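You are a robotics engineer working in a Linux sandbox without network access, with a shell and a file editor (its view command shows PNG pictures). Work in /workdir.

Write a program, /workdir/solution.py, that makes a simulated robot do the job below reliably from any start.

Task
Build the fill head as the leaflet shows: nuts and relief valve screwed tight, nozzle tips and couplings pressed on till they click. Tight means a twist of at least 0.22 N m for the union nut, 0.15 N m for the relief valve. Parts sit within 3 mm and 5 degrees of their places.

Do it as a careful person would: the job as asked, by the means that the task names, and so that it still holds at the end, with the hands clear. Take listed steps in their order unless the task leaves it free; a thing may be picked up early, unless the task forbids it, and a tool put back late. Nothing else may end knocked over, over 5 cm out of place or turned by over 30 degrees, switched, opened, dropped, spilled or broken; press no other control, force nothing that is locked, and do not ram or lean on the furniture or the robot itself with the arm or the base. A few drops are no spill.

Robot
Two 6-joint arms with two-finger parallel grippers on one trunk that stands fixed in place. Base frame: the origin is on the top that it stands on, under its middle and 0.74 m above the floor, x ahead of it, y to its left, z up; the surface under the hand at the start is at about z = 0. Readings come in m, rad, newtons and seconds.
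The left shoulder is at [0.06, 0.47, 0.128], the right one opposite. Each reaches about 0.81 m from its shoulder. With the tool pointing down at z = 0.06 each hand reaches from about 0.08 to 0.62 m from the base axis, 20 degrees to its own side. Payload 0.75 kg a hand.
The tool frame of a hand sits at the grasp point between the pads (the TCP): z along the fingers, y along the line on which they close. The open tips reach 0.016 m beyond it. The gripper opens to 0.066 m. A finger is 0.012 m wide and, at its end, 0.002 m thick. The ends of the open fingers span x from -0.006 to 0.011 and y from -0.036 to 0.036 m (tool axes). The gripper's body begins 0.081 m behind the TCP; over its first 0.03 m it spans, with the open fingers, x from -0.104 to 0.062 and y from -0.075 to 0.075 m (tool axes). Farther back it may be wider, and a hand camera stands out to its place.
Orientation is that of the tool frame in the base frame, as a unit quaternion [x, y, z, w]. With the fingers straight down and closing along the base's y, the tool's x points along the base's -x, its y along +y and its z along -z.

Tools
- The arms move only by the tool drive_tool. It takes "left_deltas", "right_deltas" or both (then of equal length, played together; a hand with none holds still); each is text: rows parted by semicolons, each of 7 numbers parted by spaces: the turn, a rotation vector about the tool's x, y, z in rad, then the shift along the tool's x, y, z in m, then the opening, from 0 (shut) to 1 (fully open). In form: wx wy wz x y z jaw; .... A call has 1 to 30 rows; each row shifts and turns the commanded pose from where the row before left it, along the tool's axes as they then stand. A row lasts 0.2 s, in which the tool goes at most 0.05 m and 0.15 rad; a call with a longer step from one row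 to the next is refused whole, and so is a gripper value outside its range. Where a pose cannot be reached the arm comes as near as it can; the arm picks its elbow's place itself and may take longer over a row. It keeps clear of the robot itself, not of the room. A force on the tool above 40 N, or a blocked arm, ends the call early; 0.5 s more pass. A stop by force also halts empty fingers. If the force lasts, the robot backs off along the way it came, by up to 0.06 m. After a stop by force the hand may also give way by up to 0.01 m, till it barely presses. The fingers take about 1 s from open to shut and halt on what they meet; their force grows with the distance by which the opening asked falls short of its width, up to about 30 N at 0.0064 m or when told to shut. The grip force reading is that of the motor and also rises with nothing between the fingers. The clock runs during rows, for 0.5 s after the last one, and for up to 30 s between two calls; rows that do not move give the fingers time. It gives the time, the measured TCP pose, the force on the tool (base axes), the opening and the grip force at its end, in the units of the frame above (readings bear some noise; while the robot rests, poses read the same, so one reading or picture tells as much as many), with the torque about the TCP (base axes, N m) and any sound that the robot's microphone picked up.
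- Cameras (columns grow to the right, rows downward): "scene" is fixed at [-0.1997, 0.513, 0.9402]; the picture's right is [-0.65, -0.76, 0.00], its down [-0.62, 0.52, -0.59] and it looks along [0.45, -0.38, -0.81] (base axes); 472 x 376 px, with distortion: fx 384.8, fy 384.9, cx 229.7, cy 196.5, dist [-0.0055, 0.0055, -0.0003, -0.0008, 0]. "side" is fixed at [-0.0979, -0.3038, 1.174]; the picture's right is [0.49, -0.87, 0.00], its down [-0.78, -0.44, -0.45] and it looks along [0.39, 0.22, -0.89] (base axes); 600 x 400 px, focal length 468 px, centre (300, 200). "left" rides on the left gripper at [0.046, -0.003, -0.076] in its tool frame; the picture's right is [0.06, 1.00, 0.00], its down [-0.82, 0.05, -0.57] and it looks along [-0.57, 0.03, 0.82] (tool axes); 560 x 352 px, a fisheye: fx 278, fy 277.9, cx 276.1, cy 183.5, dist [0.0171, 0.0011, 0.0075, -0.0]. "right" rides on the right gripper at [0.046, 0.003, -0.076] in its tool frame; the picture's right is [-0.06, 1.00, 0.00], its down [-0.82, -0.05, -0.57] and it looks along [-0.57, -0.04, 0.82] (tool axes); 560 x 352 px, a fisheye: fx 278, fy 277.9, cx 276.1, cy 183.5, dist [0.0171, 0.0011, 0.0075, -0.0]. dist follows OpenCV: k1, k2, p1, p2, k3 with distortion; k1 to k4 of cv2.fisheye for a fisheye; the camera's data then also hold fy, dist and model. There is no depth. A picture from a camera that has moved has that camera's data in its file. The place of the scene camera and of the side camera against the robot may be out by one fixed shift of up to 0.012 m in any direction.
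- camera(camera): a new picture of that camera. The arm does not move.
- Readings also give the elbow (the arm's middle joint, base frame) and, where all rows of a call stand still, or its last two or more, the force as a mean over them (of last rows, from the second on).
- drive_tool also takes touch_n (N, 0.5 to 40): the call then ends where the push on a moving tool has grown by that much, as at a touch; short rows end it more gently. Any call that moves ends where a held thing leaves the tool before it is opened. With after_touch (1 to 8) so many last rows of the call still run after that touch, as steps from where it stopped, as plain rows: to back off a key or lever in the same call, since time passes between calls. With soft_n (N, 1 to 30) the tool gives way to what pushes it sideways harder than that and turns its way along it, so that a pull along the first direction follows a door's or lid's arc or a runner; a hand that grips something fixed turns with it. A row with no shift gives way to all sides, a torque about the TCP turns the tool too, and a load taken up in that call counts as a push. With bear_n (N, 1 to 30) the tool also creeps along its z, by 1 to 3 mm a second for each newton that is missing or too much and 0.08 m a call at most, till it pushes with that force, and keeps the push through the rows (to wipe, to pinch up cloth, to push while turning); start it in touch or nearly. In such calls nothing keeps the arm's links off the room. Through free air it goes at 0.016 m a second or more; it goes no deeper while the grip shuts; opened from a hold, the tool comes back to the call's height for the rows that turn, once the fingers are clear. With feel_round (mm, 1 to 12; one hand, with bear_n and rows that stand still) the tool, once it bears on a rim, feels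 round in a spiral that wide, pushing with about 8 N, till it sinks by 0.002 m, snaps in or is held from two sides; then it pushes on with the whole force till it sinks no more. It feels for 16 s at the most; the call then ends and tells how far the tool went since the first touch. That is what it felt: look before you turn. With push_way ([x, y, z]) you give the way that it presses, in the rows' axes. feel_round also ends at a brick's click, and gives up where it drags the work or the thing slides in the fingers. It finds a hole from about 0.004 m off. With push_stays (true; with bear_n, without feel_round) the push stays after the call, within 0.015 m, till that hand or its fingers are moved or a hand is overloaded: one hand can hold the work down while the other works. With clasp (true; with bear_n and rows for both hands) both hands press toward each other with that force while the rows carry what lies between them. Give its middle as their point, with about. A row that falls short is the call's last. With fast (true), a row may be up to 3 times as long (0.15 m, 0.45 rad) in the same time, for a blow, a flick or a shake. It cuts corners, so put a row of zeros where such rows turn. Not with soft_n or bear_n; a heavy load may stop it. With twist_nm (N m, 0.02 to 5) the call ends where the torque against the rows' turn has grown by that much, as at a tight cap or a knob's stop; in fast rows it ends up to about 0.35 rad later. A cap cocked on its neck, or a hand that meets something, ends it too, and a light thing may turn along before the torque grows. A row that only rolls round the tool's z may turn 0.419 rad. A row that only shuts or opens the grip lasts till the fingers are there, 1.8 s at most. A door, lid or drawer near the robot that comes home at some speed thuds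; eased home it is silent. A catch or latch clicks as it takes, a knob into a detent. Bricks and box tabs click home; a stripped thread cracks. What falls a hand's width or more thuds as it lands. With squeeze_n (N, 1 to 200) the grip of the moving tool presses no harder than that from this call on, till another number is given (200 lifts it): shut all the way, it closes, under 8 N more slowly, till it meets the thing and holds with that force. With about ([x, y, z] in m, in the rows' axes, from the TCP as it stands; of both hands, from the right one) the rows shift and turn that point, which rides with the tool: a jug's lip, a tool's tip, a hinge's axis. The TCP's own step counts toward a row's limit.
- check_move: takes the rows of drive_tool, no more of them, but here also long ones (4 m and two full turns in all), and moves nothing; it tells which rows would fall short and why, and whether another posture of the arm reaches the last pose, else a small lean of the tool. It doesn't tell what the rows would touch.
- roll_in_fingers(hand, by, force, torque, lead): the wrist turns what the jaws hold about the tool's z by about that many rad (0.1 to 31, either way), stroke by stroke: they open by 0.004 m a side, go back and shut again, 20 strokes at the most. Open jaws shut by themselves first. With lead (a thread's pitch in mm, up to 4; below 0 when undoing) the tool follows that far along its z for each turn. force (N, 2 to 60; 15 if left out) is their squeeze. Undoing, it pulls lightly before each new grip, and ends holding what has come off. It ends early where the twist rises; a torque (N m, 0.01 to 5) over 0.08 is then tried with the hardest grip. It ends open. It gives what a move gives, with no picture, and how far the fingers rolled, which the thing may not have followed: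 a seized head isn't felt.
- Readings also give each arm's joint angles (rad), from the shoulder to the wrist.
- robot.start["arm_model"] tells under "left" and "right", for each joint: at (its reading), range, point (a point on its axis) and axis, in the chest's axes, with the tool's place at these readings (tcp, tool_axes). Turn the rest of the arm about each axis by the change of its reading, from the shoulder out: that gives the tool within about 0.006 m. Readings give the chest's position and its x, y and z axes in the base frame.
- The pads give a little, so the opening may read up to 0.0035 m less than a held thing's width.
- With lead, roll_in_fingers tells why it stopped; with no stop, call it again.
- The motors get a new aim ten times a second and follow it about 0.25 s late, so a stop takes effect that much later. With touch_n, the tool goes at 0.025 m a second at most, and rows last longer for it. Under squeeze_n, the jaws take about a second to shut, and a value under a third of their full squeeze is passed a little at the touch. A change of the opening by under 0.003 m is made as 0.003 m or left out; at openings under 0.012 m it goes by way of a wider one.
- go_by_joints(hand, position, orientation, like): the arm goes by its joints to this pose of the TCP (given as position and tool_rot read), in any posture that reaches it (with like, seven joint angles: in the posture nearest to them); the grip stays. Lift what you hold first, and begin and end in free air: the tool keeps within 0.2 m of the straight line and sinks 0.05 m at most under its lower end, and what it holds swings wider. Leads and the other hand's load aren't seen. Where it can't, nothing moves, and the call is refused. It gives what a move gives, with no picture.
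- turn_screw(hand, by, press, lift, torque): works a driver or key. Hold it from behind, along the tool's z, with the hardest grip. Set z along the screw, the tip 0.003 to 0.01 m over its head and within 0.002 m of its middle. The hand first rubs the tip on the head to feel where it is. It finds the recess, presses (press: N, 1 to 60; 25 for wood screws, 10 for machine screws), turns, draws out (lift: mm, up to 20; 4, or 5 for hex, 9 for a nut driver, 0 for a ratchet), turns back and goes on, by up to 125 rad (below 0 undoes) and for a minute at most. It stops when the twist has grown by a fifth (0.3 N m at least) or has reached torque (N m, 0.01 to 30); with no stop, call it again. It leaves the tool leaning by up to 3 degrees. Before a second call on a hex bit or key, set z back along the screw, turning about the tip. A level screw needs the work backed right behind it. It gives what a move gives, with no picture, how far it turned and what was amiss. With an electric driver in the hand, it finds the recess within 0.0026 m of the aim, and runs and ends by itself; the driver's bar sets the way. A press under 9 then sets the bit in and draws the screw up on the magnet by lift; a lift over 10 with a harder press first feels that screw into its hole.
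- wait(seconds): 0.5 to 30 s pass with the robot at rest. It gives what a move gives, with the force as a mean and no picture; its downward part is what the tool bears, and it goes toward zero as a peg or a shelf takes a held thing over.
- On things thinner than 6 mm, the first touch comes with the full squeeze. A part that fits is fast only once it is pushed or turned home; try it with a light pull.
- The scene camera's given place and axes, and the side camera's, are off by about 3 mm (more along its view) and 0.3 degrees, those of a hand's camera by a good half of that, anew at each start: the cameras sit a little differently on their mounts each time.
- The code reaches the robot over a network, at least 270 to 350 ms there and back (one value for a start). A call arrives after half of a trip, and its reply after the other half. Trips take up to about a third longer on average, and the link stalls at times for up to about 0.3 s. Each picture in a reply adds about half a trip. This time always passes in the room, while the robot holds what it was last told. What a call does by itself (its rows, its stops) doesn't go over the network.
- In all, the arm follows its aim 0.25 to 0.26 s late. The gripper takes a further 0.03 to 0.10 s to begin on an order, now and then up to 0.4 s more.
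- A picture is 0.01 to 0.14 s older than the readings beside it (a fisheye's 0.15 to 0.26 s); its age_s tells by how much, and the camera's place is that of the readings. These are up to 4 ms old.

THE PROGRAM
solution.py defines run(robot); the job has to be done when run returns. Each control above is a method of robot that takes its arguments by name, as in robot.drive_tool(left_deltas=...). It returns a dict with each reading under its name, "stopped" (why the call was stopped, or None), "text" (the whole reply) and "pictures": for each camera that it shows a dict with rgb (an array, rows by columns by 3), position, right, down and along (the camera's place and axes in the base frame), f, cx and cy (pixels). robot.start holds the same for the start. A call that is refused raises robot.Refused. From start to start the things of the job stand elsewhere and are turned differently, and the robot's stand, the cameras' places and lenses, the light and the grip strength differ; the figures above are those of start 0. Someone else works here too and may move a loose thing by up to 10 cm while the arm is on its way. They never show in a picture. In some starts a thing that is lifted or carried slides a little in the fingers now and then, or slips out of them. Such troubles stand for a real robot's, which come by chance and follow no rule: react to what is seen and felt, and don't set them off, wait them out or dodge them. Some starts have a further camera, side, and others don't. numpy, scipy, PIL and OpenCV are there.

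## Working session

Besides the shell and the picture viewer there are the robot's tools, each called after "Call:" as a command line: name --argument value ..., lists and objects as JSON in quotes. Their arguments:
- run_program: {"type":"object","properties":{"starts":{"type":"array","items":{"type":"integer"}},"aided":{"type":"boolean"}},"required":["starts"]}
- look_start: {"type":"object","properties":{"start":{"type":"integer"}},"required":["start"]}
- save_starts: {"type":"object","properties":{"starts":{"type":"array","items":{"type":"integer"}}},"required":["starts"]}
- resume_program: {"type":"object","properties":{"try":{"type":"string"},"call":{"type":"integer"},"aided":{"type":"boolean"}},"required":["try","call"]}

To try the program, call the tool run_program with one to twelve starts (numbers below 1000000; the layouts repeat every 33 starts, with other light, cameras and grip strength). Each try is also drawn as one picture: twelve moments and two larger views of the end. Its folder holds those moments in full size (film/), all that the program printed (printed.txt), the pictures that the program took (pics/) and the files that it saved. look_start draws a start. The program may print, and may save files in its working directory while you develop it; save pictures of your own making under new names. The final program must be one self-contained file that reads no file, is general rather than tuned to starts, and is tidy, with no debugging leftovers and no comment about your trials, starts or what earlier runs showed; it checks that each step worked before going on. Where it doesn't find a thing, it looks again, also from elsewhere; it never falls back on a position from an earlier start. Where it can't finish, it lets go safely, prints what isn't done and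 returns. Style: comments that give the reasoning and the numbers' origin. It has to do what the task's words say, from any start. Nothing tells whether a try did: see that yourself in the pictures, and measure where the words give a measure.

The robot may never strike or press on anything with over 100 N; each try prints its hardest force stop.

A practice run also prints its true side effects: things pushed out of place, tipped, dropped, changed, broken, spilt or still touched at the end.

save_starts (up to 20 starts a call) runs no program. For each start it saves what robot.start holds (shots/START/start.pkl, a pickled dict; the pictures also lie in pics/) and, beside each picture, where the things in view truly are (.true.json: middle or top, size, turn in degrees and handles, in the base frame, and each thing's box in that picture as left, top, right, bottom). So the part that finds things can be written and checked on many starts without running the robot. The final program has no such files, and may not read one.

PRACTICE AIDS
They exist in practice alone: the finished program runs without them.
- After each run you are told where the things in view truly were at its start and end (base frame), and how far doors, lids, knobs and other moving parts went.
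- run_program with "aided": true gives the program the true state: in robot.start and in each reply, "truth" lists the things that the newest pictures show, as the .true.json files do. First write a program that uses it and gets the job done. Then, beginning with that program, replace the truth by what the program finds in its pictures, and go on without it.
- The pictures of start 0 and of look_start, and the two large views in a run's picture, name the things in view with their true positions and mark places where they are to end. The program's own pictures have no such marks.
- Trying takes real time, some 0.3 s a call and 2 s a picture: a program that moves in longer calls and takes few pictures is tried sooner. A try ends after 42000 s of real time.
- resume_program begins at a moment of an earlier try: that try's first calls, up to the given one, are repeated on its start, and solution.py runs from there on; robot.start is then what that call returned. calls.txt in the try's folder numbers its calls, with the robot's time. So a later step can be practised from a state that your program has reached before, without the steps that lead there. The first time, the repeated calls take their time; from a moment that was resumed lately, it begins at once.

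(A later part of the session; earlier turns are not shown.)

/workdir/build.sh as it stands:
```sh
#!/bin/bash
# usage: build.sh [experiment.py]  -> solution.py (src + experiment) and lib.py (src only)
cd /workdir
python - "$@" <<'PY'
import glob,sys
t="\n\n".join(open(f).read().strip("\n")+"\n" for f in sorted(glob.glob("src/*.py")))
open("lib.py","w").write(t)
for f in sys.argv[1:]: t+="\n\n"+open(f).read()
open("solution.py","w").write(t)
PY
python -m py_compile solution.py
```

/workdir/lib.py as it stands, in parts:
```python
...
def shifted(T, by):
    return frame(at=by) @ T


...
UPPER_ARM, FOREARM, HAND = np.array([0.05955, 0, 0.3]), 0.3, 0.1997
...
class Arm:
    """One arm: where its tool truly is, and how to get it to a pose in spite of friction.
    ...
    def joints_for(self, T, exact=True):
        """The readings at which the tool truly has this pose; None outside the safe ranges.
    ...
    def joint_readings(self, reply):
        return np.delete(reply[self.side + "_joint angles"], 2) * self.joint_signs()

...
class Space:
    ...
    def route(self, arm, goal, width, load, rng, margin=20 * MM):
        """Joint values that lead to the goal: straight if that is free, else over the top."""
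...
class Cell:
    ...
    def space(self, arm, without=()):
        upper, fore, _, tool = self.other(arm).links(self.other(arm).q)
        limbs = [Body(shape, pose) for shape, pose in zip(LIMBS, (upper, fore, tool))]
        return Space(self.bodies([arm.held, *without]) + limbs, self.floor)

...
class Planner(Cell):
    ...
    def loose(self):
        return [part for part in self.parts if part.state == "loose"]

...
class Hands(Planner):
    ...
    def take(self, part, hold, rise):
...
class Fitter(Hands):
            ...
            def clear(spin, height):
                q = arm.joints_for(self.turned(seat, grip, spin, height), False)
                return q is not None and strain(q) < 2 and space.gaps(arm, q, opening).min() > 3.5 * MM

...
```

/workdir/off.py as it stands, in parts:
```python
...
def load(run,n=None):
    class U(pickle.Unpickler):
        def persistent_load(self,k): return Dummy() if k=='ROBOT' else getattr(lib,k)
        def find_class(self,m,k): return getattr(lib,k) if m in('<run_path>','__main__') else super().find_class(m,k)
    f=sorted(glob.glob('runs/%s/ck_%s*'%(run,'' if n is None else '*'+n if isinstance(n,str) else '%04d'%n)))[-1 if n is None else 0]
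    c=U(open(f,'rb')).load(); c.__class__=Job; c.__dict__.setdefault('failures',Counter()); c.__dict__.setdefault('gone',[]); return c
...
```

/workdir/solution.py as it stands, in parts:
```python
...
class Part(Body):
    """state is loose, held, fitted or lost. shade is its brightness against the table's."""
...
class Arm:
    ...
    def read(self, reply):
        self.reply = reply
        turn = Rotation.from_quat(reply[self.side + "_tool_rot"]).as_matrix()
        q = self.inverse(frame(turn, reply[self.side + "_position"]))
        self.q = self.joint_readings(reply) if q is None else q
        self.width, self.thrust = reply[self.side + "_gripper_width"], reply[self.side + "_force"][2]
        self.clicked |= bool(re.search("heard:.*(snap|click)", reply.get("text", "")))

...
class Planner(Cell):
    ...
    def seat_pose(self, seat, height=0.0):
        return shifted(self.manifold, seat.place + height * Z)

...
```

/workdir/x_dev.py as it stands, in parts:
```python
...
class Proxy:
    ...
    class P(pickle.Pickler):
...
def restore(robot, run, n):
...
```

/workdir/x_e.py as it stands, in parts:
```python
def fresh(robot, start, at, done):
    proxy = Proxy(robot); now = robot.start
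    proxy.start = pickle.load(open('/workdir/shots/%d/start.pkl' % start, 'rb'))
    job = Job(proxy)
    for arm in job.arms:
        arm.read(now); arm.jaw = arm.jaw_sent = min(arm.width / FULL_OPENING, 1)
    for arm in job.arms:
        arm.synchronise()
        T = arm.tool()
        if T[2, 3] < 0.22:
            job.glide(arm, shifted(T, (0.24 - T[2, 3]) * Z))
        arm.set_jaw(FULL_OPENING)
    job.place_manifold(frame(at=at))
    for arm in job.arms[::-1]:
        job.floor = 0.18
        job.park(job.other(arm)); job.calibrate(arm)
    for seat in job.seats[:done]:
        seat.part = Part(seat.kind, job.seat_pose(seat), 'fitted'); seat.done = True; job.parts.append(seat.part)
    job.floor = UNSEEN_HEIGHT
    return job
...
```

```bash
cd /workdir && cut -c1-220 runs/065_start95/trace.txt | head -50; grep -n "PORT_PLACES =" src/*.py; ls runs/065_start95
```

```text
  2 2988s l [292 601 274] off [0.  0.1 0.1] w65.5 g0 F [0 0 0] Mz 0.01 stops so far: 1, the hardest at 40 N
  4 2994s r [ 278 -150  240] off [-0.1  1.8 -0.1] w34.4 g0 F [ 1 -1 -6] Mz 0.02 stops so far: 1, the hardest at 40 N
  5 2996s r [ 278 -150  241] off [-0.1  2.   0.6] w65.9 g0 F [ 1  1 -3] Mz -0.08 stops so far: 1, the hardest at 40 N
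  6 2998s r [ 309 -208  297] off [-0.   0.8  0.2] w65.9 g0 F [-8 -7 -8] Mz -0.05 stops so far: 1, the hardest at 40 N
    v0 learn_mount n48 sh0.65 q0.63 d [-0.4  0.4 -1.2] ax [ 0.  0. -0.]
    v0 sight_manifold n124 sh0.62 q0.59 d [-18.   14.3   9. ] ax [ 1.9 -2.3 -0.1]
  8 3004s r [ 257 -139  277] off [ 0.6 -1.1  0.8] w65.9 g0 F [4 8 5] Mz -0.10 stops so far: 1, the hardest at 40 N
    v1 learn_mount n60 sh0.81 q0.69 d [ 0.7 -0.5 -0.9] ax [ 0.1 -0.   0. ]
    v1 sight_manifold n93 sh0.45 q0.43 d [-1.9 -1.  -3.5] ax [ 0.6  0.5 -0. ]
  10 3006s r [263 -84 259] off [-1.1 -2.1 -0.8] w65.9 g0 F [-3 -9 -4] Mz -0.11 stops so far: 1, the hardest at 40 N
    v2 sight_manifold n90 sh0.45 q0.44 d [-0.3 -2.9 -2.7] ax [ 0.6  0.5 -0. ]
  12 3014s r [ 194 -124  231] off [ 1.4  1.7 -0.9] w65.9 g0 F [2 1 2] Mz 0.16 stops so far: 1, the hardest at 40 N
    v3 sight_manifold n76 sh0.49 q0.44 d [-3.6  0.  -3.6] ax [ 0.6  0.  -0. ]
  14 3018s r [ 303 -276  220] off [-2.2 -1.5  2.6] w65.9 g0 F [1 0 4] Mz 0.15 stops so far: 1, the hardest at 40 N
    v4 sight_manifold n61 sh0.58 q0.56 d [ 3.5 -1.   0.4] ax [ 0.3 -0.2 -0. ]
  17 3028s r [289 -89 270] off [ 0.2  0.5 -2.3] w65.9 g0 F [ -3 -11  -8] Mz 0.05 stops so far: 1, the hardest at 40 N
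    v5 sight_manifold n91 sh0.46 q0.43 d [-0.  -0.  -1.7] ax [ 0.3  0.1 -0. ]
  20 3038s r [ 310 -266  237] off [1.2 1.2 1.2] w65.9 g0 F [7 3 5] Mz 0.14 stops so far: 1, the hardest at 40 N
    v6 sight_manifold n57 sh0.63 q0.61 d [3.7 0.1 1.6] ax [-0.  -0.3 -0. ]
  23 3046s r [286 -82 242] off [-1.4 -0.3 -0.5] w65.9 g0 F [ -4 -13  -7] Mz 0.08 stops so far: 1, the hardest at 40 N
    v7 sight_manifold n115 sh0.60 q0.56 d [-1.4 -1.4 -2.8] ax [ 0.6  0.3 -0. ]
  25 3048s r [ 278 -123  254] off [-1.3  2.  -0.3] w65.9 g0 F [ 5 13  3] Mz 0.13 stops so far: 1, the hardest at 40 N
    v8 sight_manifold n116 sh0.54 q0.52 d [-2.  -0.6 -2.6] ax [ 0.5  0.3 -0. ]
  27 3051s r [ 306 -114  264] off [1.3 0.4 0.6] w65.9 g0 F [ 6 12  6] Mz -0.10 stops so far: 1, the hardest at 40 N
    v9 sight_manifold n108 sh0.60 q0.58 d [-0.7 -0.1 -1.1] ax [ 0.2 -0.  -0. ]
  29 3057s r [ 222 -168  242] off [ 0.1 -0.9  0.2] w65.9 g0 F [3 8 4] Mz -0.05 stops so far: 1, the hardest at 40 N
    v10 sight_manifold n126 sh0.52 q0.51 d [-1.  -0.5 -2.2] ax [ 0.4  0.5 -0. ]
  31 3060s r [ 269 -211  237] off [-0.7 -0.8  1.6] w65.9 g0 F [6 6 5] Mz 0.04 stops so far: 1, the hardest at 40 N
    v11 sight_manifold n53 sh0.41 q0.38 d [ 1.1 -0.5 -1.5] ax [ 0.   0.4 -0. ]
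  33 3063s r [ 316 -291  218] off [-1.  -0.2 -1.3] w65.9 g0 F [-6 -4 -6] Mz -0.02 stops so far: 1, the hardest at 40 N
    v12 sight_manifold n142 sh0.74 q0.68 d [-1.4 -1.1 -0.8] ax [ 0.   0.1 -0. ]
  35 3067s r [245 -54 253] off [1.6 0.3 0. ] w65.9 g0 F [-3 -9 -5] Mz 0.05 stops so far: 1, the hardest at 40 N
    v13 sight_manifold n141 sh0.53 q0.50 d [ 0.3  0.4 -1.4] ax [-0.   0.2 -0. ]
  37 3070s r [ 236 -254  262] off [0.8 2.2 0.3] w65.9 g0 F [2 6 5] Mz -0.02 stops so far: 1, the hardest at 40 N
    v14 sight_manifold n80 sh0.47 q0.45 d [-1.8  1.2 -0.9] ax [ 0.2 -0.  -0. ]
  39 3073s r [282 -56 289] off [-0.7 -3.1 -2.7] w65.9 g0 F [-3 -7 -3] Mz 0.02 stops so far: 1, the hardest at 40 N
    v15 sight_manifold n58 sh0.35 q0.34 d [ 1.3  0.5 -1. ] ax [ 0.   0.1 -0. ]
  41 3076s r [ 277 -123  228] off [ 2.6 -0.6  0.7] w65.9 g0 F [ 6 11  4] Mz -0.02 stops so far: 1, the hardest at 40 N
    v16 sight_manifold n32 sh0.30 q0.27 d [-1.   1.5  0.4] ax [-0.2 -0.2 -0. ]
TROUBLE the right hand's camera doesn't make out the manifold < calibrate fresh run <module> _run_code
src/25_things.py:9:PORT_PLACES = [np.array([22, y, 43]) * MM for y in (105, 35, -35, -105)]
calls.txt
film
film.png
pics
printed.txt
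solution.py
trace.txt
views
```

```bash
cd /workdir && python - <<'EOF'
t=open('x_e.py').read()
a='''    for seat in job.seats[:done]:
        seat.part = Part(seat.kind, job.seat_pose(seat), 'fitted'); seat.done = True; job.parts.append(seat.part)
'''
t=t.replace(a,'').replace("    for arm in job.arms[::-1]:\n", a+"    for arm in job.arms[::-1]:\n")
open('x_e.py','w').write(t)
EOF
./build.sh x_dev.py x_e.py && rm -rf runs/065_start95/pics
```

```text
(no output)
```

Call:
resume_program --try "063_start95" --call 1463

```text
start 95: the program ran to its end; ended at 3396 s after 184 calls; force stops 1, the hardest at 40 N; side effects: none; picture: runs/066_start95/film.png
truly, at the start (base frame, m): fill tube middle [0.282, 0.266, 0.066], turned -54.0 degrees; can bell middle [0.216, -0.367, 0.015], turned -123.0 degrees; fill tube middle [0.308, 0.23, 0.066], turned -54.0 degrees; can bell middle [0.434, -0.108, 0.015], turned 124.0 degrees; fill tube middle [0.335, 0.193, 0.066], turned -54.0 degrees; can bell middle [0.468, -0.259, 0.015], turned -143.0 degrees; fill tube middle [0.362, 0.157, 0.066], turned -54.0 degrees; can bell middle [0.235, -0.579, 0.015], turned 157.0 degrees; union nut middle [0.452, 0.186, 0.009], turned -33.0 degrees; nozzle tip middle [0.378, -0.339, 0.009], turned 0.0 degrees; union nut middle [0.394, 0.356, 0.009], turned 7.0 degrees; nozzle tip middle [0.239, -0.288, 0.009], turned -26.0 degrees; union nut middle [0.212, 0.06, 0.009], turned 141.0 degrees; nozzle tip middle [0.295, -0.381, 0.009], turned 67.0 degrees; union nut middle [0.188, 0.255, 0.009], turned -30.0 degrees; nozzle tip middle [0.497, -0.479, 0.009], turned -75.0 degrees
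truly, at the end (base frame, m): fill tube middle [0.332, 0.025, 0.102], turned -69.0 degrees; can bell middle [0.332, -0.045, 0.081], turned -91.0 degrees; fill tube middle [0.332, -0.045, 0.102], turned -159.0 degrees; can bell middle [0.332, -0.185, 0.081], turned 122.0 degrees; fill tube middle [0.332, -0.115, 0.102], turned 47.0 degrees; can bell middle [0.332, -0.116, 0.081], turned -128.0 degrees; fill tube middle [0.332, -0.185, 0.102], turned -86.0 degrees; can bell middle [0.332, 0.025, 0.081], turned -109.0 degrees; union nut middle [0.332, -0.115, 0.057], turned -170.0 degrees; nozzle tip middle [0.332, -0.045, 0.16], turned -126.0 degrees; union nut middle [0.332, 0.025, 0.057], turned 80.0 degrees; nozzle tip middle [0.332, -0.185, 0.16], turned 68.0 degrees; union nut middle [0.332, -0.185, 0.057], turned 116.0 degrees; nozzle tip middle [0.331, -0.115, 0.16], turned -22.0 degrees; union nut middle [0.332, -0.045, 0.057], turned -153.0 degrees; nozzle tip middle [0.332, 0.025, 0.16], turned 98.0 degrees
black coupling on BEER the left arm would meet the robot's own body
black coupling on BEER the left arm would meet the robot's own body
black coupling on BEER the left arm would meet the robot's own body
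black coupling on BEER the left arm would meet the robot's own body
the left arm would meet the robot's own body
the left arm would meet the robot's own body
the left arm would meet the robot's own body
the left arm would meet the robot's own body
```

```bash
cd /workdir && grep -n -v "^    v[0-9]* \(sight_manifold\|learn_mount\)" runs/066_start95/trace.txt | awk '/checkpoint.*ready/{f=1} f' | cut -c1-330 | sed 's/stops so far: 1, the hardest at 40 N//' | head -120
```

```text
156:=== checkpoint 109 ready
157:  111 3266s r [ 272 -154   98] off [-3.9 -0.3 -0.5] w35.2 g0 F [1 0 4] Mz -0.06 
159:    v49 gauge n100 sh0.79 q0.66 d [-0.2 -0.5  0.1] ax [-1.3 -0.2 -0. ]
160:GAUGE grey coupling on GAS [-0.2 -0.5  6.1] ax [-1.3 -0.2]
161:  113 3269s r [ 280 -152  137] off [2.  1.2 1.5] w35.2 g0 F [1 2 5] Mz -0.01 
163:  115 3272s r [ 280 -153  119] off [ 1.7  0.1 -1.3] w11.8 g0 F [2 2 4] Mz 0.01 
165:  117 3274s r [ 279 -153  118] off [ 0.6  0.3 -2.3] w11.8 g0 F [3 2 4] Mz 0.00 
166:  118 3275s r [ 279 -153  121] off [1.  0.3 0.3] w11.8 g0 F [1 0 4] Mz 0.01 
167:  119 3277s r [ 276 -154  120] off [-1.5 -0.7 -0.8] w11.8 g0 F [-1 -2  2] Mz -0.01 
168:  120 3279s r [ 277 -154  123] off [-1.1 -1.   2.7] w11.8 g0 F [ 0 -1  2] Mz -0.02 
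169:  121 3280s r [ 278 -154  121] off [ 0.2 -0.9  0.7] w11.8 g0 F [1 0 4] Mz 0.07 
170:  122 3282s r [ 278 -152  123] off [0.1 1.3 2.2] w11.8 g0 F [-1 -4  0] Mz -0.01 
171:  123 3284s r [ 278 -154  120] off [ 0.  -1.1 -0.9] w11.8 g0 F [0 0 2] Mz 0.05 
172:  124 3285s r [ 278 -154  103] off [ 0.4 -0.8 -0.3] w11.8 g0 F [2 2 6] Mz 0.02 
173:  125 3286s r [ 279 -154  102] off [0.3 0.1 0.6] w11.8 g0 F [ 5  6 13] Mz -0.02 
174:  126 3288s r [ 279 -154  101] off [ 0.2 -0.1  0.2] w12.2 g0 F [ 6  6 18] Mz 0.00 
175:  127 3289s r [ 279 -154  100] off [-0.  -0.1  0.1] w12.2 g0 F [ 4  6 22] Mz 0.01 
176:  128 3290s r [ 278 -155   97] off [-0.5 -0.8 -2. ] w12.6 g2 F [ 4  6 19] Mz 0.04 heard: snap 
177:  129 3291s r [ 279 -154   96] off [ 0.6  0.4 -0. ] w12.6 g2 F [ 2  3 22] Mz 0.06 
178:  130 3293s r [ 279 -154   96] off [0.1 0.  0.9] w12.6 g2 F [ 6  8 34] Mz 0.03 
179:  131 3294s r [ 279 -154   97] off [0. 0. 0.] w12.6 g2 F [ 0 -1  3] Mz 0.00 stops so far: 2, the hardest at 40 N stopped in row 2 (right hand): the force on the tool passed its limit at 40 N (the readings are from after the stop); the commanded pose is now the measured one
180:  132 3295s r [ 278 -152   97] off [0.2 0.9 0.3] w11.8 g0 F [-5 -7 -3] Mz -0.01 stops so far: 2, the hardest at 40 N
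181:PUSH clicked True
182:  133 3297s r [ 278 -153  136] off [-0.5 -0.5  0.3] w11.8 g0 F [-1  0 -6] Mz 0.05 stops so far: 2, the hardest at 40 N
183:  134 3300s r [ 277 -153  113] off [ 1.3 -0.2 -0.2] w35.2 g0 F [-1  1  3] Mz -0.02 stops so far: 2, the hardest at 40 N
185:  136 3303s r [ 276 -152   78] off [ 0.3  1.1 -0.1] w35.2 g0 F [2 1 5] Mz -0.06 stops so far: 2, the hardest at 40 N
187:    v53 gauge n92 sh0.75 q0.63 d [-0.1 -0.5  0.3] ax [ 0.4 -0.1 -0. ]
188:GAUGE grey coupling on GAS [-0.1 -0.5  0.3] ax [ 0.4 -0.1]
189:  138 3306s r [ 274 -151  113] off [-1.5  0.6 -0.6] w35.2 g0 F [ 0  0 -6] Mz 0.03 stops so far: 2, the hardest at 40 N
190:INSPECT True
191:DONE grey coupling on GAS 138 3306s cpu 22 mem 267
192:=== checkpoint 138 grey coupling on GAS
193:    ask True 18
194:    ask True 14
195:    ask True 5
196:    ask True 10
197:    ask False -4
198:    ask True 8
199:    ask True 19
200:    ask True 15
201:WAY black coupling on BEER [ 207. -219.   11.] r90(0.7+0.5) > r37(4.5+2.0) > l0(0.5+2.4)
202:  147 3318s r [ 198 -205   62] off [ 0.   2.  -0.6] w35.2 g0 F [1 2 4] Mz 0.04 stops so far: 2, the hardest at 40 N
204:    v54 fit_of n102 sh0.72 q0.56 d [ 0.  -1.   1.1] ax [ 1.   0.8 -0.6]
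205:  149 3321s r [ 199 -210   27] off [ 1.3 -1.3 -0.2] w35.2 g0 F [0 0 4] Mz 0.01 stops so far: 2, the hardest at 40 N
206:  150 3323s r [ 198 -209   28] off [-0.  -0.7  0.6] w35.2 g0 F [-1 -1  3] Mz 0.04 stops so far: 2, the hardest at 40 N
207:  151 3324s r [ 199 -208   24] off [0.9 0.3 0.8] w35.2 g0 F [1 2 4] Mz 0.10 stops so far: 2, the hardest at 40 N
208:  152 3325s r [ 199 -208   24] off [1.  0.2 0.3] w23.7 g34 F [1 2 9] Mz 0.06 stops so far: 2, the hardest at 40 N
209:  153 3328s r [ 198 -210   64] off [ 0.4 -1.8  0.7] w23.7 g33 F [-1 -1 -7] Mz -0.01 stops so far: 2, the hardest at 40 N
210:    v55 held n104 q0.63/0.61 pad [-0.2  0.2  0.1] lean -1.6 
211:  155 3331s r [168 -46  64] off [0.1 1.3 0.5] w23.7 g33 F [ -2 -10  -1] Mz -0.03 stops so far: 2, the hardest at 40 N
213:    v56 held n102 q0.61/0.62 
214:  157 3334s r [167 -47  29] off [-0.3  0.3  1.6] w23.7 g33 F [1 1 3] Mz 0.05 stops so far: 2, the hardest at 40 N
215:  158 3336s r [167 -47  23] off [-0.7  0.2  1.3] w24.1 g33 F [ 1  3 11] Mz 0.04 stops so far: 2, the hardest at 40 N
216:SINK coupling -0.6 of -1.0 F11
217:  159 3337s r [167 -47  21] off [-0.7 -0.1 -0.4] w34.8 g0 F [1 3 5] Mz -0.03 stops so far: 2, the hardest at 40 N
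218:  160 3340s r [166 -48  62] off [-0.5 -0.8 -1. ] w34.8 g0 F [-1 -1 -6] Mz -0.01 stops so far: 2, the hardest at 40 N
220:    v57 fit_of n82 sh0.59 q0.47 d [-2.7 -0.3 -0. ] ax [ 0.6 -0.3 -0.4]
221:    v57 fit_of n31 sh0.24 q0.22 d [-3.2 -0.7  0.4] ax [-0.1  2.7 -0. ]
222:    v57 fit_of n35 sh0.28 q0.24 d [-2.8 -2.6 -0.1] ax [-2.3  3.5 -0.2]
223:    v57 fit_of n29 sh0.23 q0.23 d [ 6.  -4.   0.1] ax [-1.2  0.7  0. ]
224:    v57 fit_of n38 sh0.30 q0.23 d [-1.2 -2.4 -0.2] ax [-1.4 -0.  -0.2]
225:    v57 fit_of n30 sh0.23 q0.20 d [-4.9 -3.3 -0.2] ax [ 6.5  3.2 -0.1]
226:    v57 fit_of n25 sh0.19 q0.22 d [ -6.  -13.1  -0.2] ax [-0.1 -0.1  0.1]
227:    v57 fit_of n27 sh0.18 q0.21 d [-1.5 -1.4  0.1] ax [0.1 4.  0. ]
228:    v57 fit_of n88 sh0.63 q0.47 d [-11.1   8.3   0. ] ax [ 20.3 -20.5  -0.5]
229:    v57 fit_of n82 sh0.59 q0.47 d [-2.7 -0.3 -0. ] ax [ 0.6 -0.3 -0.4]
230:    v57 fit_of n87 sh0.62 q0.49 d [ 8.7 -3.2  0.2] ax [-27.1   6.9  -0.4]
231:    v57 fit_of n26 sh0.19 q0.21 d [-4.8 -3.6 -0.4] ax [-4.8 -2.5  0.1]
232:    v57 fit_of n23 sh0.19 q0.19 d [-1.  -1.8 -0. ] ax [3.9 8.1 0. ]
233:    v57 fit_of n38 sh0.32 q0.25 d [0.5 5.1 0.2] ax [-0.4  0.2 -0. ]
234:WAY black coupling on BEER [158. -61.  12.] r37(4.7+2.0) > l0(0.5+2.4)
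235:  162 3349s r [158 -55  62] off [-2.3 -0.1  0.9] w34.8 g0 F [1 2 4] Mz 0.08 stops so far: 2, the hardest at 40 N
237:    v58 fit_of n58 sh0.75 q0.59 d [ 1.7 -1.4 -0.6] ax [-0.4  0.3 -0.8]
238:  164 3352s r [162 -57  24] off [ 0.2 -0.3 -1. ] w34.8 g0 F [1 2 5] Mz 0.01 stops so far: 2, the hardest at 40 N
239:  165 3353s r [162 -57  19] off [ 0.  -0.5 -1.1] w34.8 g0 F [1 1 4] Mz 0.00 stops so far: 2, the hardest at 40 N
240:  166 3355s r [160 -55  20] off [-1.6  0.9 -0.8] w23.3 g33 F [0 2 3] Mz -0.04 stops so far: 2, the hardest at 40 N
241:  167 3357s r [161 -54  60] off [-0.4  1.9 -1. ] w23.3 g33 F [-1 -2 -6] Mz -0.04 stops so far: 2, the hardest at 40 N
242:    v59 held n88 q0.66/0.66 pad [-0.4 -0.   1.2] lean -0.2 
243:  169 3365s r [110 -57  57] off [ 4.3 -2.7 -1. ] w23.3 g33 F [0 4 3] Mz 0.01 stops so far: 2, the hardest at 40 N
245:    v60 held n90 q0.64/0.65 
246:  171 3367s r [108 -54  22] off [ 1.8  0.3 -0.3] w23.3 g33 F [1 4 3] Mz 0.04 stops so far: 2, the hardest at 40 N
247:  172 3369s r [107 -54  18] off [1.4 0.3 3.6] w23.3 g32 F [ 4  5 11] Mz 0.15 stops so far: 2, the hardest at 40 N
248:SINK coupling -0.2 of -1.0 F11
249:  173 3370s r [106 -54  14] off [-0.3 -0.2 -0.4] w34.4 g0 F [1 0 4] Mz 0.00 stops so far: 2, the hardest at 40 N
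250:  174 3373s r [105 -53  60] off [-0.8  0.9  1.9] w34.4 g0 F [ 0 -2 -5] Mz -0.03 stops so far: 2, the hardest at 40 N
252:    v61 fit_of n105 sh0.83 q0.70 d [1.3 0.4 0. ] ax [ 0.1  0.7 -0. ]
253:WAY black coupling on BEER [101. -59.  24.] l0(0.6+2.4)
254:  176 3380s r [ 298 -598  273] off [-1.6  1.8  3.3] w34.4 g0 F [ 8 -4  5] Mz -0.05 stops so far: 2, the hardest at 40 N
255:TROUBLE the left arm would meet the robot's own body < send follow travel go_to take
256:  177 3385s l [180 368 555] off [0. 0. 0.] w34.8 g0 F [-1  0 -9] Mz -0.03 left hand out of reach, approached as far as the arm can: row 17 (row 17: the arm can't take that pose from this posture; short by 0.005 m and 0.017 rad) stops so far: 2, the hardest at 40 N
257:=== checkpoint 177 trouble
258:TROUBLE the left arm would meet the robot's own body < send follow travel park survey
259:  178 3390s l [276 557 434] off [0. 0. 0.] w34.8 g0 F [-1  2  7] Mz -0.10 left hand out of reach, approached as far as the arm can: row 17 (row 17: joint 5 at its end (1 is at the shoulder); short by 0.023 m and 0.105 rad) stops so far: 2, the hardest at 40 N
260:=== checkpoint 178 trouble
261:TROUBLE the left arm would meet the robot's own body < send follow travel park survey
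262:  179 3390s l [276 558 430] off [0. 0. 0.] w34.8 g0 F [2 2 8] Mz 0.07 left hand out of reach, approached as far as the arm can: row 1 (row 1: joint 5 at its end (1 is at the shoulder); short by 0.025 m and 0.105 rad) stops so far: 2, the hardest at 40 N
263:=== checkpoint 179 trouble
264:TROUBLE the left arm would meet the robot's own body < send follow travel park survey
265:  180 3392s l [276 559 425] off [0. 0. 0.] w34.8 g0 F [1 2 8] Mz 0.05 left hand out of reach, approached as far as the arm can: row 1 (row 1: joint 5 at its end (1 is at the shoulder); short by 0.024 m and 0.105 rad) stops so far: 2, the hardest at 40 N
266:TROUBLE the left arm would meet the robot's own body < send follow travel park finish
267:  181 3393s l [275 559 422] off [0. 0. 0.] w34.8 g0 F [2 1 7] Mz 0.07 left hand out of reach, approached as far as the arm can: row 1 (row 1: joint 5 at its end (1 is at the shoulder); short by 0.022 m and 0.105 rad) stops so far: 2, the hardest at 40 N
268:TROUBLE the left arm would meet the robot's own body < send follow travel park finish
269:  182 3394s l [275 559 419] off [0. 0. 0.] w34.8 g0 F [1 1 8] Mz 0.09 left hand out of reach, approached as far as the arm can: row 1 (row 1: joint 5 at its end (1 is at the shoulder); short by 0.022 m and 0.105 rad) stops so far: 2, the hardest at 40 N
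270:TROUBLE the left arm would meet the robot's own body < send follow travel park finish
271:  183 3395s l [275 560 416] off [0. 0. 0.] w34.8 g0 F [-1  1  8] Mz -0.01 left hand out of reach, approached as far as the arm can: row 1 (row 1: joint 5 at its end (1 is at the shoulder); short by 0.022 m and 0.105 rad) stops so far: 2, the hardest at 40 N
272:TROUBLE the left arm would meet the robot's own body < send follow travel park finish
273:  184 3396s l [274 559 411] off [0. 0. 0.] w34.8 g0 F [1 2 7] Mz 0.09 left hand out of reach, approached as far as the arm can: row 1 (row 1: joint 5 at its end (1 is at the shoulder); short by 0.021 m and 0.105 rad) stops so far: 2, the hardest at 40 N
```

```bash
cd /workdir && cat src/45_space.py src/55_grasps.py
```

```text
# --------------------------------------------------------------------------
# Free space.
# --------------------------------------------------------------------------

# Behind the fingers, in tool axes: their rail, the fisheye on its bracket, a second
# camera's housing, and motor with wrist. Last the forearm, in its own axes.
HAND_BODY = [Hull(Box(*ends).corners) for ends in (
    ((-20, -77, -104), (30, 77, -79)), ((-40, -50, -125), (30, 50, -85)), ((30, -12, -110), (62, 12, -72)),
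    ((-124, -24, -140), (-30, 24, -92)), ((-36, -42, -230), (42, 42, -100)))]
FOREARM_BODY = Hull(Box((-32, -40, -300), (32, 40, 30)).corners)
POLE = Turned([(60, 0), (60, 45), (40, 45), (40, 600)])
ARM_BASE, BASE_BOX = Turned([(103, 0), (103, 8), (72, 79), (42, 79), (42, 190)]), Box((-195, -52, 0), (-60, 52, 65))
# The other arm, roughly: upper arm, forearm and hand, each in its own axes.
LIMBS = Box((-40, -50, 0), (90, 50, 340)), Box((-40, -50, 0), (40, 50, 300)), Box((-125, -80, -230), (65, 80, 20))


@lru_cache(None)
def hand_hulls(width_mm):
    return [Hull(finger_corners(width_mm * MM, side)) for side in (1, -1)] + HAND_BODY


class Space:
    """Tells how near an arm comes to a set of bodies and to the table."""

    FAR = 30 * MM

    def __init__(self, bodies, floor=0.0):
        self.columns, self.floor = np.vstack([body.skin() for body in bodies]).T.copy(), floor
        self.squares = (self.columns ** 2).sum(0)

    def around(self, T, z):
        """The points within 0.2 m of a place on a frame's z axis, as columns in that frame's axes."""
        centre = T[:3, 3] + z * T[:3, 2]
        near = self.squares - 2 * centre @ self.columns < 0.2 ** 2 - centre @ centre
        return T[:3, :3].T @ (self.columns.compress(near, 1) - T[:3, 3:])

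    def gaps(self, arm, q, width, load=None):
        """The gaps to the bodies, to the table and to where the robot may bar the hand.

        load is a hull that rides with the tool. The fingertips may come close to the table.
        """
        _, _, wrist, tool = (shifted(T, arm.state[arm.BASE]) for T in arm.links(q + arm.state[arm.OFFSETS]))
        hand = hand_hulls(round(width / MM))
        hulls, points = hand + ([load] if load else []), self.around(tool, -0.08)
        heights = [(hull.corners @ tool[2, :3]).min() + tool[2, 3] - self.floor for hull in hulls]
        gap = FOREARM_BODY.gap(self.around(wrist, -0.13), self.FAR)
        for hull in hulls:
            gap = hull.gap(points, gap)
        return np.array([gap, min(min(heights[:2]) + 5 * MM, *heights[2:]), arm.berth(q) - BERTH_DOUBT])

    def passes(self, arm, path, width, load, margin):
        """Whether the joint path keeps the margin; near its ends, only as much as they have."""
        first, last = (self.gaps(arm, q, width, load) - 2 * MM for q in (path[0], path[-1]))
        for a, b in zip(path, path[1:]):
            count = 1 + int(sweep(b - a) / 0.03)
            for q in np.linspace(a, b, count, endpoint=False)[::-1]:
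                needed = np.minimum(first + 5 * margin * sweep(q - path[0]), last + 5 * margin * sweep(q - path[-1]))
                if (self.gaps(arm, q, width, load) < np.minimum(needed, [margin, margin, margin / 4])).any():
                    return False
        return True

    def route(self, arm, goal, width, load, rng, margin=20 * MM):
        """Joint values that lead to the goal: straight if that is free, else over the top."""
        start = arm.q
        if self.passes(arm, [start, goal], width, load, margin):
            return [goal]
        lifts = [(0.05, 0), (0.1, 0), (0.1, 0.08), (0.18, 0.03), (0.26, 0.05), (0.26, 0.18)]
        for attempt in range(120):
            up, back = lifts[attempt % len(lifts)]
            vias = [raised(arm, start, up, back), raised(arm, goal, up, back)]
            if attempt >= len(lifts):
                detour = np.mean(vias, 0) + rng.normal(0, 1, 6) * [0.3, 0.25, 0.25, 0.3, 0.3, 0.6]
                vias = [vias[0]] * rng.integers(2) + [np.clip(detour, LOWEST, HIGHEST)] + [vias[1]] * rng.integers(2)
            if self.passes(arm, [start, *vias, goal], width, load, margin * (1 - attempt / 140)):
                return [*vias, goal]
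        raise Trouble("no free way for the " + arm.side + " arm")


def sweep(change):
    """About how far any point of the hand goes for this change of the joints."""
    return norm(change * [0.55, 0.55, 0.4, 0.17, 0.22, 0.13])


def raised(arm, q, up, back):
    """The posture with the wrist higher and drawn back, and the tool turned as little as may be."""
    T = arm.forward(q)
    wrist = T[:3, 3] - HAND * T[:3, 2] - arm.shoulder
    height = min(wrist[2] + up, max(wrist[2], 0.46))
    out = np.clip(norm(wrist[:2]) - back, min(norm(wrist[:2]), 0.25), np.sqrt(0.59 ** 2 - height ** 2))
    lifted = arm.inverse(shifted(T, np.r_[unit(wrist[:2]) * out, height] - wrist))
    return q if lifted is None else np.clip(lifted, LOWEST, HIGHEST)
# --------------------------------------------------------------------------
# Choosing grips. The parts are round, so a grip is given by its style and
# by the hand's spin about the part's axis.
# --------------------------------------------------------------------------

# As a rule the pads close across the part's axis at its waist, and the hand leans from that axis.
# A part that lies against something is pinched wherever there is room: askew, at any share of its length.
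Style = namedtuple("Style", "lean skew share", defaults=[0, None])
STYLES = [Style(np.radians(lean)) for lean in [0, 180] + [
    side * lean for lean in (12, 25, 37, 45, 52, 62, 76, 90, 106, 120, 135, 155) for side in (1, -1)]]
PINCHES = [Style(*each) for each in product(np.radians(np.arange(54, 136, 9)), np.arange(16) * np.pi / 8, (0.2, 0.5, 0.8))]
SPINS = np.arange(24) * np.pi / 12
# The point (tool axes) that grips: in the pads' middle, 6 mm short of their ends.
PAD = np.array([3.5, 0, 10]) * MM
# Beyond this tilt of the hand its body meets the table or the manifold.
MOST_TILT = 1.1
# A push at a greater lean bends the wrist too much to stay straight.
MOST_PRESSING_LEAN = 0.5
# What a hand must keep from other things at a grip; it is placed to about 1.5 mm.
LEAST_GAP, EASY_GAP = 2.5 * MM, 12 * MM
# What it is worth to save setting a part down once more, against tilt (rad) and tight gaps.
LEG_COST = 3
# The room between each open finger and the part, and what it costs to have less of it.
SPARES = (5 * MM, 0), (2.5 * MM, 1.5)


@lru_cache(None)
def grip_for(kind, style):
    """A part's pose in the tool, and its width between the pads.

    At lean 0 its top points at the wrist; above 0, to the fisheye's side.
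    """
    turn = rot_y(np.pi / 2 - style.lean) @ rot_z(style.skew) @ rot_y(np.pi / 2)
    if not style.share:
        return frame(turn, PAD - kind.waist * turn[:, 2]), kind.girth
    grip = frame(turn, PAD - style.share * kind.length * turn[:, 2])
    x, y, _ = (apply(grip, kind.skin) - PAD).T
    y = y[abs(x) < 12 * MM]
    return shifted(grip, -(y.max() + y.min()) / 2 * Y), np.ptp(y)


def strain(q):
    """A cost that grows near the joints' limits and the stretched elbow, where the arm is placed less well."""
    cramped = np.maximum(0.3 - np.minimum(q - LOWEST, HIGHEST - q), 0).sum()
    return 0.3 * abs(q[3]) + 0.1 * abs(q[5]) + 4 * cramped + 2.5 * max(1.1 - q[2], 0) + 8 * max(0.7 - q[2], 0)


Hold = namedtuple("Hold", "cost arm style grip tool width opening")
Leg = namedtuple("Leg", "cost start take goal give")


class Station:
    """A pose at which a part is taken up or set down, by a straight move of rise from above."""

    def __init__(self, planner, space, kind, pose, rise, seat=None):
        self.arms, self.failures, self.manifold = planner.arms, planner.failures, planner.manifold
        self.space, self.kind, self.pose, self.rise = space, kind, pose, rise
        self.seat, self.holds = seat, {}

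    def hold(self, arm, style):
        """The best way for this arm to hold the part here in this style; None if there is none."""
        if (arm, style) not in self.holds:
            self.holds[arm, style] = self.search(arm, style)
        return self.holds[arm, style]

    def search(self, arm, style):
        kind, standing = self.kind, abs(self.pose[2, 2]) > 0.99
        if style.share and standing and (self.pose[2, 2] > 0 or style.skew % np.pi):
            return None
        # A nut's ends differ only by their holes, so the camera has to face its top before it may go on a tube.
        if kind is NUT and not standing and -1.2 < style.lean < 0:
            return None
        if self.seat and self.seat.pressed and abs(style.lean) > MOST_PRESSING_LEAN:
            return None
        options, best, axis = [], None, along(self.pose[:3, 2], self.pose[:3, 3])
        grip, width = grip_for(kind, style)
        if style.share:     # the pads hold best square to the part, near its middle, and not on a cone
            radii = np.interp(style.share * kind.length + np.array([-MM, MM]), *kind.profile.T[::-1])
            doubt = 2 * abs(np.sin(2 * style.skew)) + 3 * abs(style.share - 0.5) + min(2 * np.ptp(radii) / MM, 4)
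        else:               # a long part's foot is seen end on at a lean of 0.47, and hardly at all at great leans
            doubt = np.exp(-((style.lean - 0.47) / 0.4) ** 2) + np.clip(3 * (abs(style.lean) - 0.5), 0, 1)
            doubt *= (kind.length / 0.09) ** 2
        # The fingers close along a level line: any line will do for a standing part.
        for spin in SPINS if standing else (0, np.pi):
            tool = axis @ frame(rot_z(spin)) @ invert(grip)
            tilt = np.arccos(-tool[2, 2].clip(-1, 1))
            if tilt < MOST_TILT and (q := arm.joints_for(tool, False)) is not None:
                cost = strain(q) + tilt + doubt + self.failures[kind, arm, style] + 2.5 * self.blindness(arm, tool)
                options += [Hold(cost + extra, arm, style, grip, tool, width, width + 2 * spare)
                            for spare, extra in SPARES if width + 2 * spare < FULL_OPENING]
        for option in sorted(options, key=lambda hold: hold.cost):
            if best and option.cost > best.cost:
                break
            gap = self.gap(option)
            cost = option.cost + 3 * max(0, 1 - gap / EASY_GAP)
            if gap > LEAST_GAP and (not best or cost < best.cost):
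                best = option._replace(cost=cost)
        return best

    def blindness(self, arm, tool):
        """Over a seat the hand is placed by the plate's outline: 0 if it sees 0.3 m of that, 1 if none."""
        if not self.seat:
            return 0
        camera = shifted(tool, (self.rise - 10 * MM) * Z) @ arm.given_mount
        x, y, z = apply(invert(camera) @ self.manifold, PLATE_OUTLINE).T
        above_fingers = (abs(x) < 1.3 * z) & (-0.7 * z < y) & (y < 0.3 * abs(x))
        return max(0, 1 - above_fingers.sum() / 60)

    def gap(self, hold):
        """The least gap that the open hand keeps on its way down to a hold."""
        arm, path, least = hold.arm, [], np.full(3, np.inf)
        for height in np.linspace(0, self.rise, 2 + int(self.rise / (25 * MM))):
            path.insert(0, arm.joints_for(shifted(hold.tool, height * Z), False))
            if path[0] is None:
                return 0
            least = np.minimum(least, self.space.gaps(arm, path[0], hold.opening))
            # Near the base the robot has to be asked; the less likely its consent, the tighter the hold counts.
            gap = min(*least[:2], np.interp(least[2], [-1.5 * BERTH_DOUBT, 0], [LEAST_GAP, EASY_GAP]))
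            if gap <= LEAST_GAP:
                return 0
        return gap if least[2] > 0 or arm.allows(path) else 0

    def link(self, other, styles=STYLES):
        """The best leg by which one arm brings the part from here to another station, or None."""
        first, second = sorted((self, other), key=lambda station: -len(station.holds))
        legs = [Leg(self.hold(*how).cost + other.hold(*how).cost, self, self.hold(*how), other, other.hold(*how))
                for how in product(self.arms, styles) if first.hold(*how) and second.hold(*how)]
        return min(legs, key=lambda leg: leg.cost, default=None)


def cheapest(ways):
    return min(ways, key=lambda way: sum(leg.cost + LEG_COST for leg in way), default=None)


def plan_way(start, goal, stops):
    """The legs that bring a part from start to goal, set down at up to two of the stops between."""
    ways = [[leg] for leg in [start.link(goal)] if leg]
    if ways and ways[0][0].cost < LEG_COST + 2:
        return ways[0]
    if not any(start.hold(*how) for how in product(start.arms, STYLES)):
        return None
    firsts, lasts = [], []
    for stop in stops:
        last = stop.link(goal)
        first = start.link(stop) if last or len(firsts) < 24 else None
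        firsts, lasts = firsts + [first] * bool(first), lasts + [last] * bool(last)
        if first and last:
            ways.append([first, last])
            if len(ways) > 8:
                break
    if not ways:
        pairs = sorted(product(firsts, lasts), key=lambda pair: pair[0].cost + pair[1].cost)
        ways = islice(([first, middle, last] for first, last in pairs if (middle := first.goal.link(last.start))), 12)
    return cheapest(ways)
```

```bash
cd /workdir; cat > t80.py <<'EOF'
exec(open('lib.py').read())
import pickle
np.set_printoptions(linewidth=200, suppress=True, precision=2)
d=pickle.load(open('runs/066_start95/log.pkl','rb'))
for m in d['moves']:
    if m['side']=='left' and m['n']>100: print(m['n'],'q0',m['q0'],'c0',m['c0'],'q',m['q'],'aim',m['aim'],m['ok'])
s=pickle.load(open('shots/95/start.pkl','rb'))
print(s['arm_model']['left']['range'])
EOF
python t80.py 2>&1 | tail -20; tail -12 runs/066_start95/calls.txt; grep -l "out of reach" runs/*/trace.txt | wc -l; grep -h "out of reach" runs/*/trace.txt | sed 's/.*approached as far as the arm can: //' | sed 's/short by.*//; s/row [0-9]*//g' | sort | uniq -c; grep -h "own body" runs/*/printed.txt | sort | uniq -c
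```

```text
177 q0 [ 0.5  -0.26  1.71  0.03  1.73  0.07] c0 [ 0.5  -0.26  1.69  0.03  1.73  0.07] q [ 2.39 -0.62  1.08 -3.02  2.68  0.24] aim [ 2.39 -0.62  1.08 -3.02  2.68  0.24] None
178 q0 [ 2.39 -0.62  1.08 -3.02  2.68  0.24] c0 [ 2.39 -0.62  1.07 -3.02  2.68  0.24] q [ 1.11 -0.39  1.51 -0.99  2.03  0.11] aim [ 1.11 -0.39  1.51 -0.99  2.03  0.11] None
179 q0 [ 1.11 -0.39  1.51 -0.99  2.03  0.11] c0 [ 1.11 -0.39  1.5  -1.    2.03  0.11] q [ 1.11 -0.39  1.52 -0.99  2.03  0.12] aim [ 1.11 -0.39  1.52 -0.99  2.03  0.12] None
180 q0 [ 1.11 -0.39  1.52 -0.99  2.03  0.12] c0 [ 1.11 -0.4   1.52 -0.99  2.02  0.12] q [ 1.11 -0.39  1.54 -0.98  2.02  0.13] aim [ 1.11 -0.39  1.54 -0.98  2.02  0.13] None
181 q0 [ 1.11 -0.39  1.54 -0.98  2.02  0.13] c0 [ 1.11 -0.4   1.54 -0.98  2.02  0.13] q [ 1.11 -0.4   1.56 -0.97  2.02  0.13] aim [ 1.11 -0.4   1.56 -0.97  2.02  0.13] None
182 q0 [ 1.11 -0.4   1.56 -0.97  2.02  0.13] c0 [ 1.11 -0.4   1.55 -0.98  2.02  0.13] q [ 1.11 -0.4   1.57 -0.97  2.01  0.14] aim [ 1.11 -0.4   1.57 -0.97  2.01  0.14] None
183 q0 [ 1.11 -0.4   1.57 -0.97  2.01  0.14] c0 [ 1.11 -0.4   1.56 -0.97  2.01  0.14] q [ 1.11 -0.4   1.57 -0.96  2.01  0.14] aim [ 1.11 -0.4   1.57 -0.96  2.01  0.14] None
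184 q0 [ 1.11 -0.4   1.57 -0.96  2.01  0.14] c0 [ 1.11 -0.4   1.57 -0.96  2.01  0.14] q [ 1.11 -0.4   1.59 -0.95  2.01  0.15] aim [ 1.11 -0.4   1.59 -0.95  2.01  0.15] None
[[-3.05433, 3.05433], [-1.81514, 1.22173], [0.0, 0.0], [0.03491, 3.10669], [-3.05433, 3.05433], [-1.8326, 2.19911], [-3.05433, 3.05433]]
1636 3370.2 s drive_tool
1637 3372.6 s drive_tool
1638 3372.9 s camera
1639 3379.8 s drive_tool
1640 3385.2 s drive_tool
1641 3389.5 s drive_tool
1642 3390.5 s drive_tool
1643 3391.5 s drive_tool
1644 3392.6 s drive_tool
1645 3393.6 s drive_tool
1646 3394.6 s drive_tool
1647 3395.7 s drive_tool
6
      7  (: joint 5 at its end (1 is at the shoulder); 
      1  (: the arm can't take that pose from this posture; 
      9  (: the arm would meet the robot's body; 
      4 black coupling on BEER the left arm would meet the robot's own body
      2 nozzle tip 1: the right arm would meet the robot's own body
      5 nozzle tip 3: the right arm would meet the robot's own body
      4 the left arm would meet the robot's own body
```

```bash
cd /workdir && cat > t81.py <<'EOF'
import os,glob,pickle
os.makedirs('/tmp/w',exist_ok=True)
exec(open('lib.py').read()); os.chdir('/tmp/w'); exec(open('/workdir/x_dev.py').read()); os.chdir('/workdir')
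np.set_printoptions(precision=2)
def radial(q): return UPPER_ARM[0]*np.cos(q[1])+UPPER_ARM[2]*np.sin(q[1])+FOREARM*np.sin(q[1]+q[2])
class R: 
    start=None; Refused=Exception
    def check_move(self,**k): return {'text':''}
job=restore(Proxy(R()),'066_start95',177); arm=job.arms[0]
print('readings',arm.joint_readings(arm.reply),'model',arm.q,'radial',radial(arm.joint_readings(arm.reply)), 'above', arm.above)
arm.q=arm.command=arm.aim=np.array([0.5,-0.26,1.71,0.03,1.73,0.07])
seat=job.seats[18]; job.failures.clear(); part=job.loose()[0]
way=job.way(part,seat); goal=arm.joints_for(shifted(way[0].take.tool,0.04*Z)); print('goal',goal)
Arm.look=None
for seed in range(8):
    p=job.space(arm).route(arm,goal,0.035,None,np.random.default_rng(seed)); P=[arm.q]+p
    print(seed,len(p),'least radial %.3f'%min(radial(q) for a,b in zip(P,P[1:]) for q in np.linspace(a,b,20)), p[:-1])
r=[]
for f in glob.glob('runs/0[4-6]*/log.pkl'):
    try: r+=[radial(m['aim']) for m in pickle.load(open(f,'rb'))['moves']]
    except Exception as e: pass
print(len(r),np.sort(r)[:12],np.percentile(r,[0.01,0.1,1,10]))
EOF
python t81.py 2>&1 | tail -20
```

```text
readings [-0.76 -0.64  1.07  0.07  1.79  0.13] model [ 2.39 -0.62  1.08 -3.02  2.68  0.24] radial -0.00716367491741815 above None
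goal None
Traceback (most recent call last):
  File "/workdir/t81.py", line 16, in <module>
    p=job.space(arm).route(arm,goal,0.035,None,np.random.default_rng(seed)); P=[arm.q]+p
  File "<string>", line 1293, in route
  File "<string>", line 1281, in passes
  File "<string>", line 1281, in <genexpr>
  File "<string>", line 1270, in gaps
TypeError: unsupported operand type(s) for +: 'NoneType' and 'float'
```

```bash
cd /workdir && sed -i 's/^way=job.way(part,seat);.*/way=job.way(part,seat); print([(l.take.arm.side,lean_of(l.take)) for l in way],part.middle()); part=[p for p in job.loose()][0]; goal=arm.joints_for(shifted(way[0].take.tool,0.04*Z),False); print("goal",goal, len(job.loose()))/' t81.py && python t81.py 2>&1 | tail -20
```

```text
readings [-0.76 -0.64  1.07  0.07  1.79  0.13] model [ 2.39 -0.62  1.08 -3.02  2.68  0.24] radial -0.00716367491741815 above None
[('right', '0')] [ 0.1  -0.06  0.02]
goal None 1
Traceback (most recent call last):
  File "/workdir/t81.py", line 16, in <module>
    p=job.space(arm).route(arm,goal,0.035,None,np.random.default_rng(seed)); P=[arm.q]+p
  File "<string>", line 1293, in route
  File "<string>", line 1281, in passes
  File "<string>", line 1281, in <genexpr>
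  File "<string>", line 1270, in gaps
TypeError: unsupported operand type(s) for +: 'NoneType' and 'float'
```

```bash
cd /workdir && sed -i 's/^way=job.way(part,seat);.*/h=Station(job,Space(job.bodies([part])),COUPLING,part.pose,0.04).hold(arm,STYLES[0]); goal=arm.joints_for(shifted(h.tool,0.04*Z),False); print("goal",goal)/' t81.py && python t81.py 2>&1 | tail -20
```

```text
readings [-0.76 -0.64  1.07  0.07  1.79  0.13] model [ 2.39 -0.62  1.08 -3.02  2.68  0.24] radial -0.00716367491741815 above None
goal [-1.49  0.7   1.07  0.03  1.39 -0.2 ]
0 2 least radial 0.278 [array([-0.87, -0.14,  1.21, -0.06,  1.91,  0.57])]
1 3 least radial 0.250 [array([ 0.5 , -0.22,  1.25,  0.04,  2.15,  0.08]), array([-0.83,  0.23,  0.84,  0.1 ,  2.17, -1.04])]
2 2 least radial 0.278 [array([-0.72, -0.05,  1.09,  0.32,  1.65,  0.73])]
3 3 least radial 0.278 [array([ 0.5 , -0.23,  1.51,  0.03,  1.9 ,  0.08]), array([-0.63, -0.05,  1.23,  0.01,  2.14,  0.39])]
4 2 least radial 0.054 [array([-0.26, -0.43,  0.87,  0.1 ,  1.67,  0.54])]
5 3 least radial 0.278 [array([ 0.5 , -0.23,  1.51,  0.03,  1.9 ,  0.08]), array([-0.73, -0.11,  1.16,  0.16,  2.06,  0.  ])]
6 3 least radial 0.250 [array([ 0.5 , -0.22,  1.25,  0.04,  2.15,  0.08]), array([-0.74,  0.2 ,  1.02, -0.45,  1.51,  0.16])]
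7 3 least radial 0.250 [array([ 0.5 , -0.22,  1.25,  0.04,  2.15,  0.08]), array([-0.51,  0.13,  0.57, -0.11,  1.82, -0.54])]
99943 [0.01 0.11 0.11 0.11 0.11 0.12 0.12 0.12 0.12 0.12 0.12 0.12] [0.12 0.15 0.21 0.28]
```

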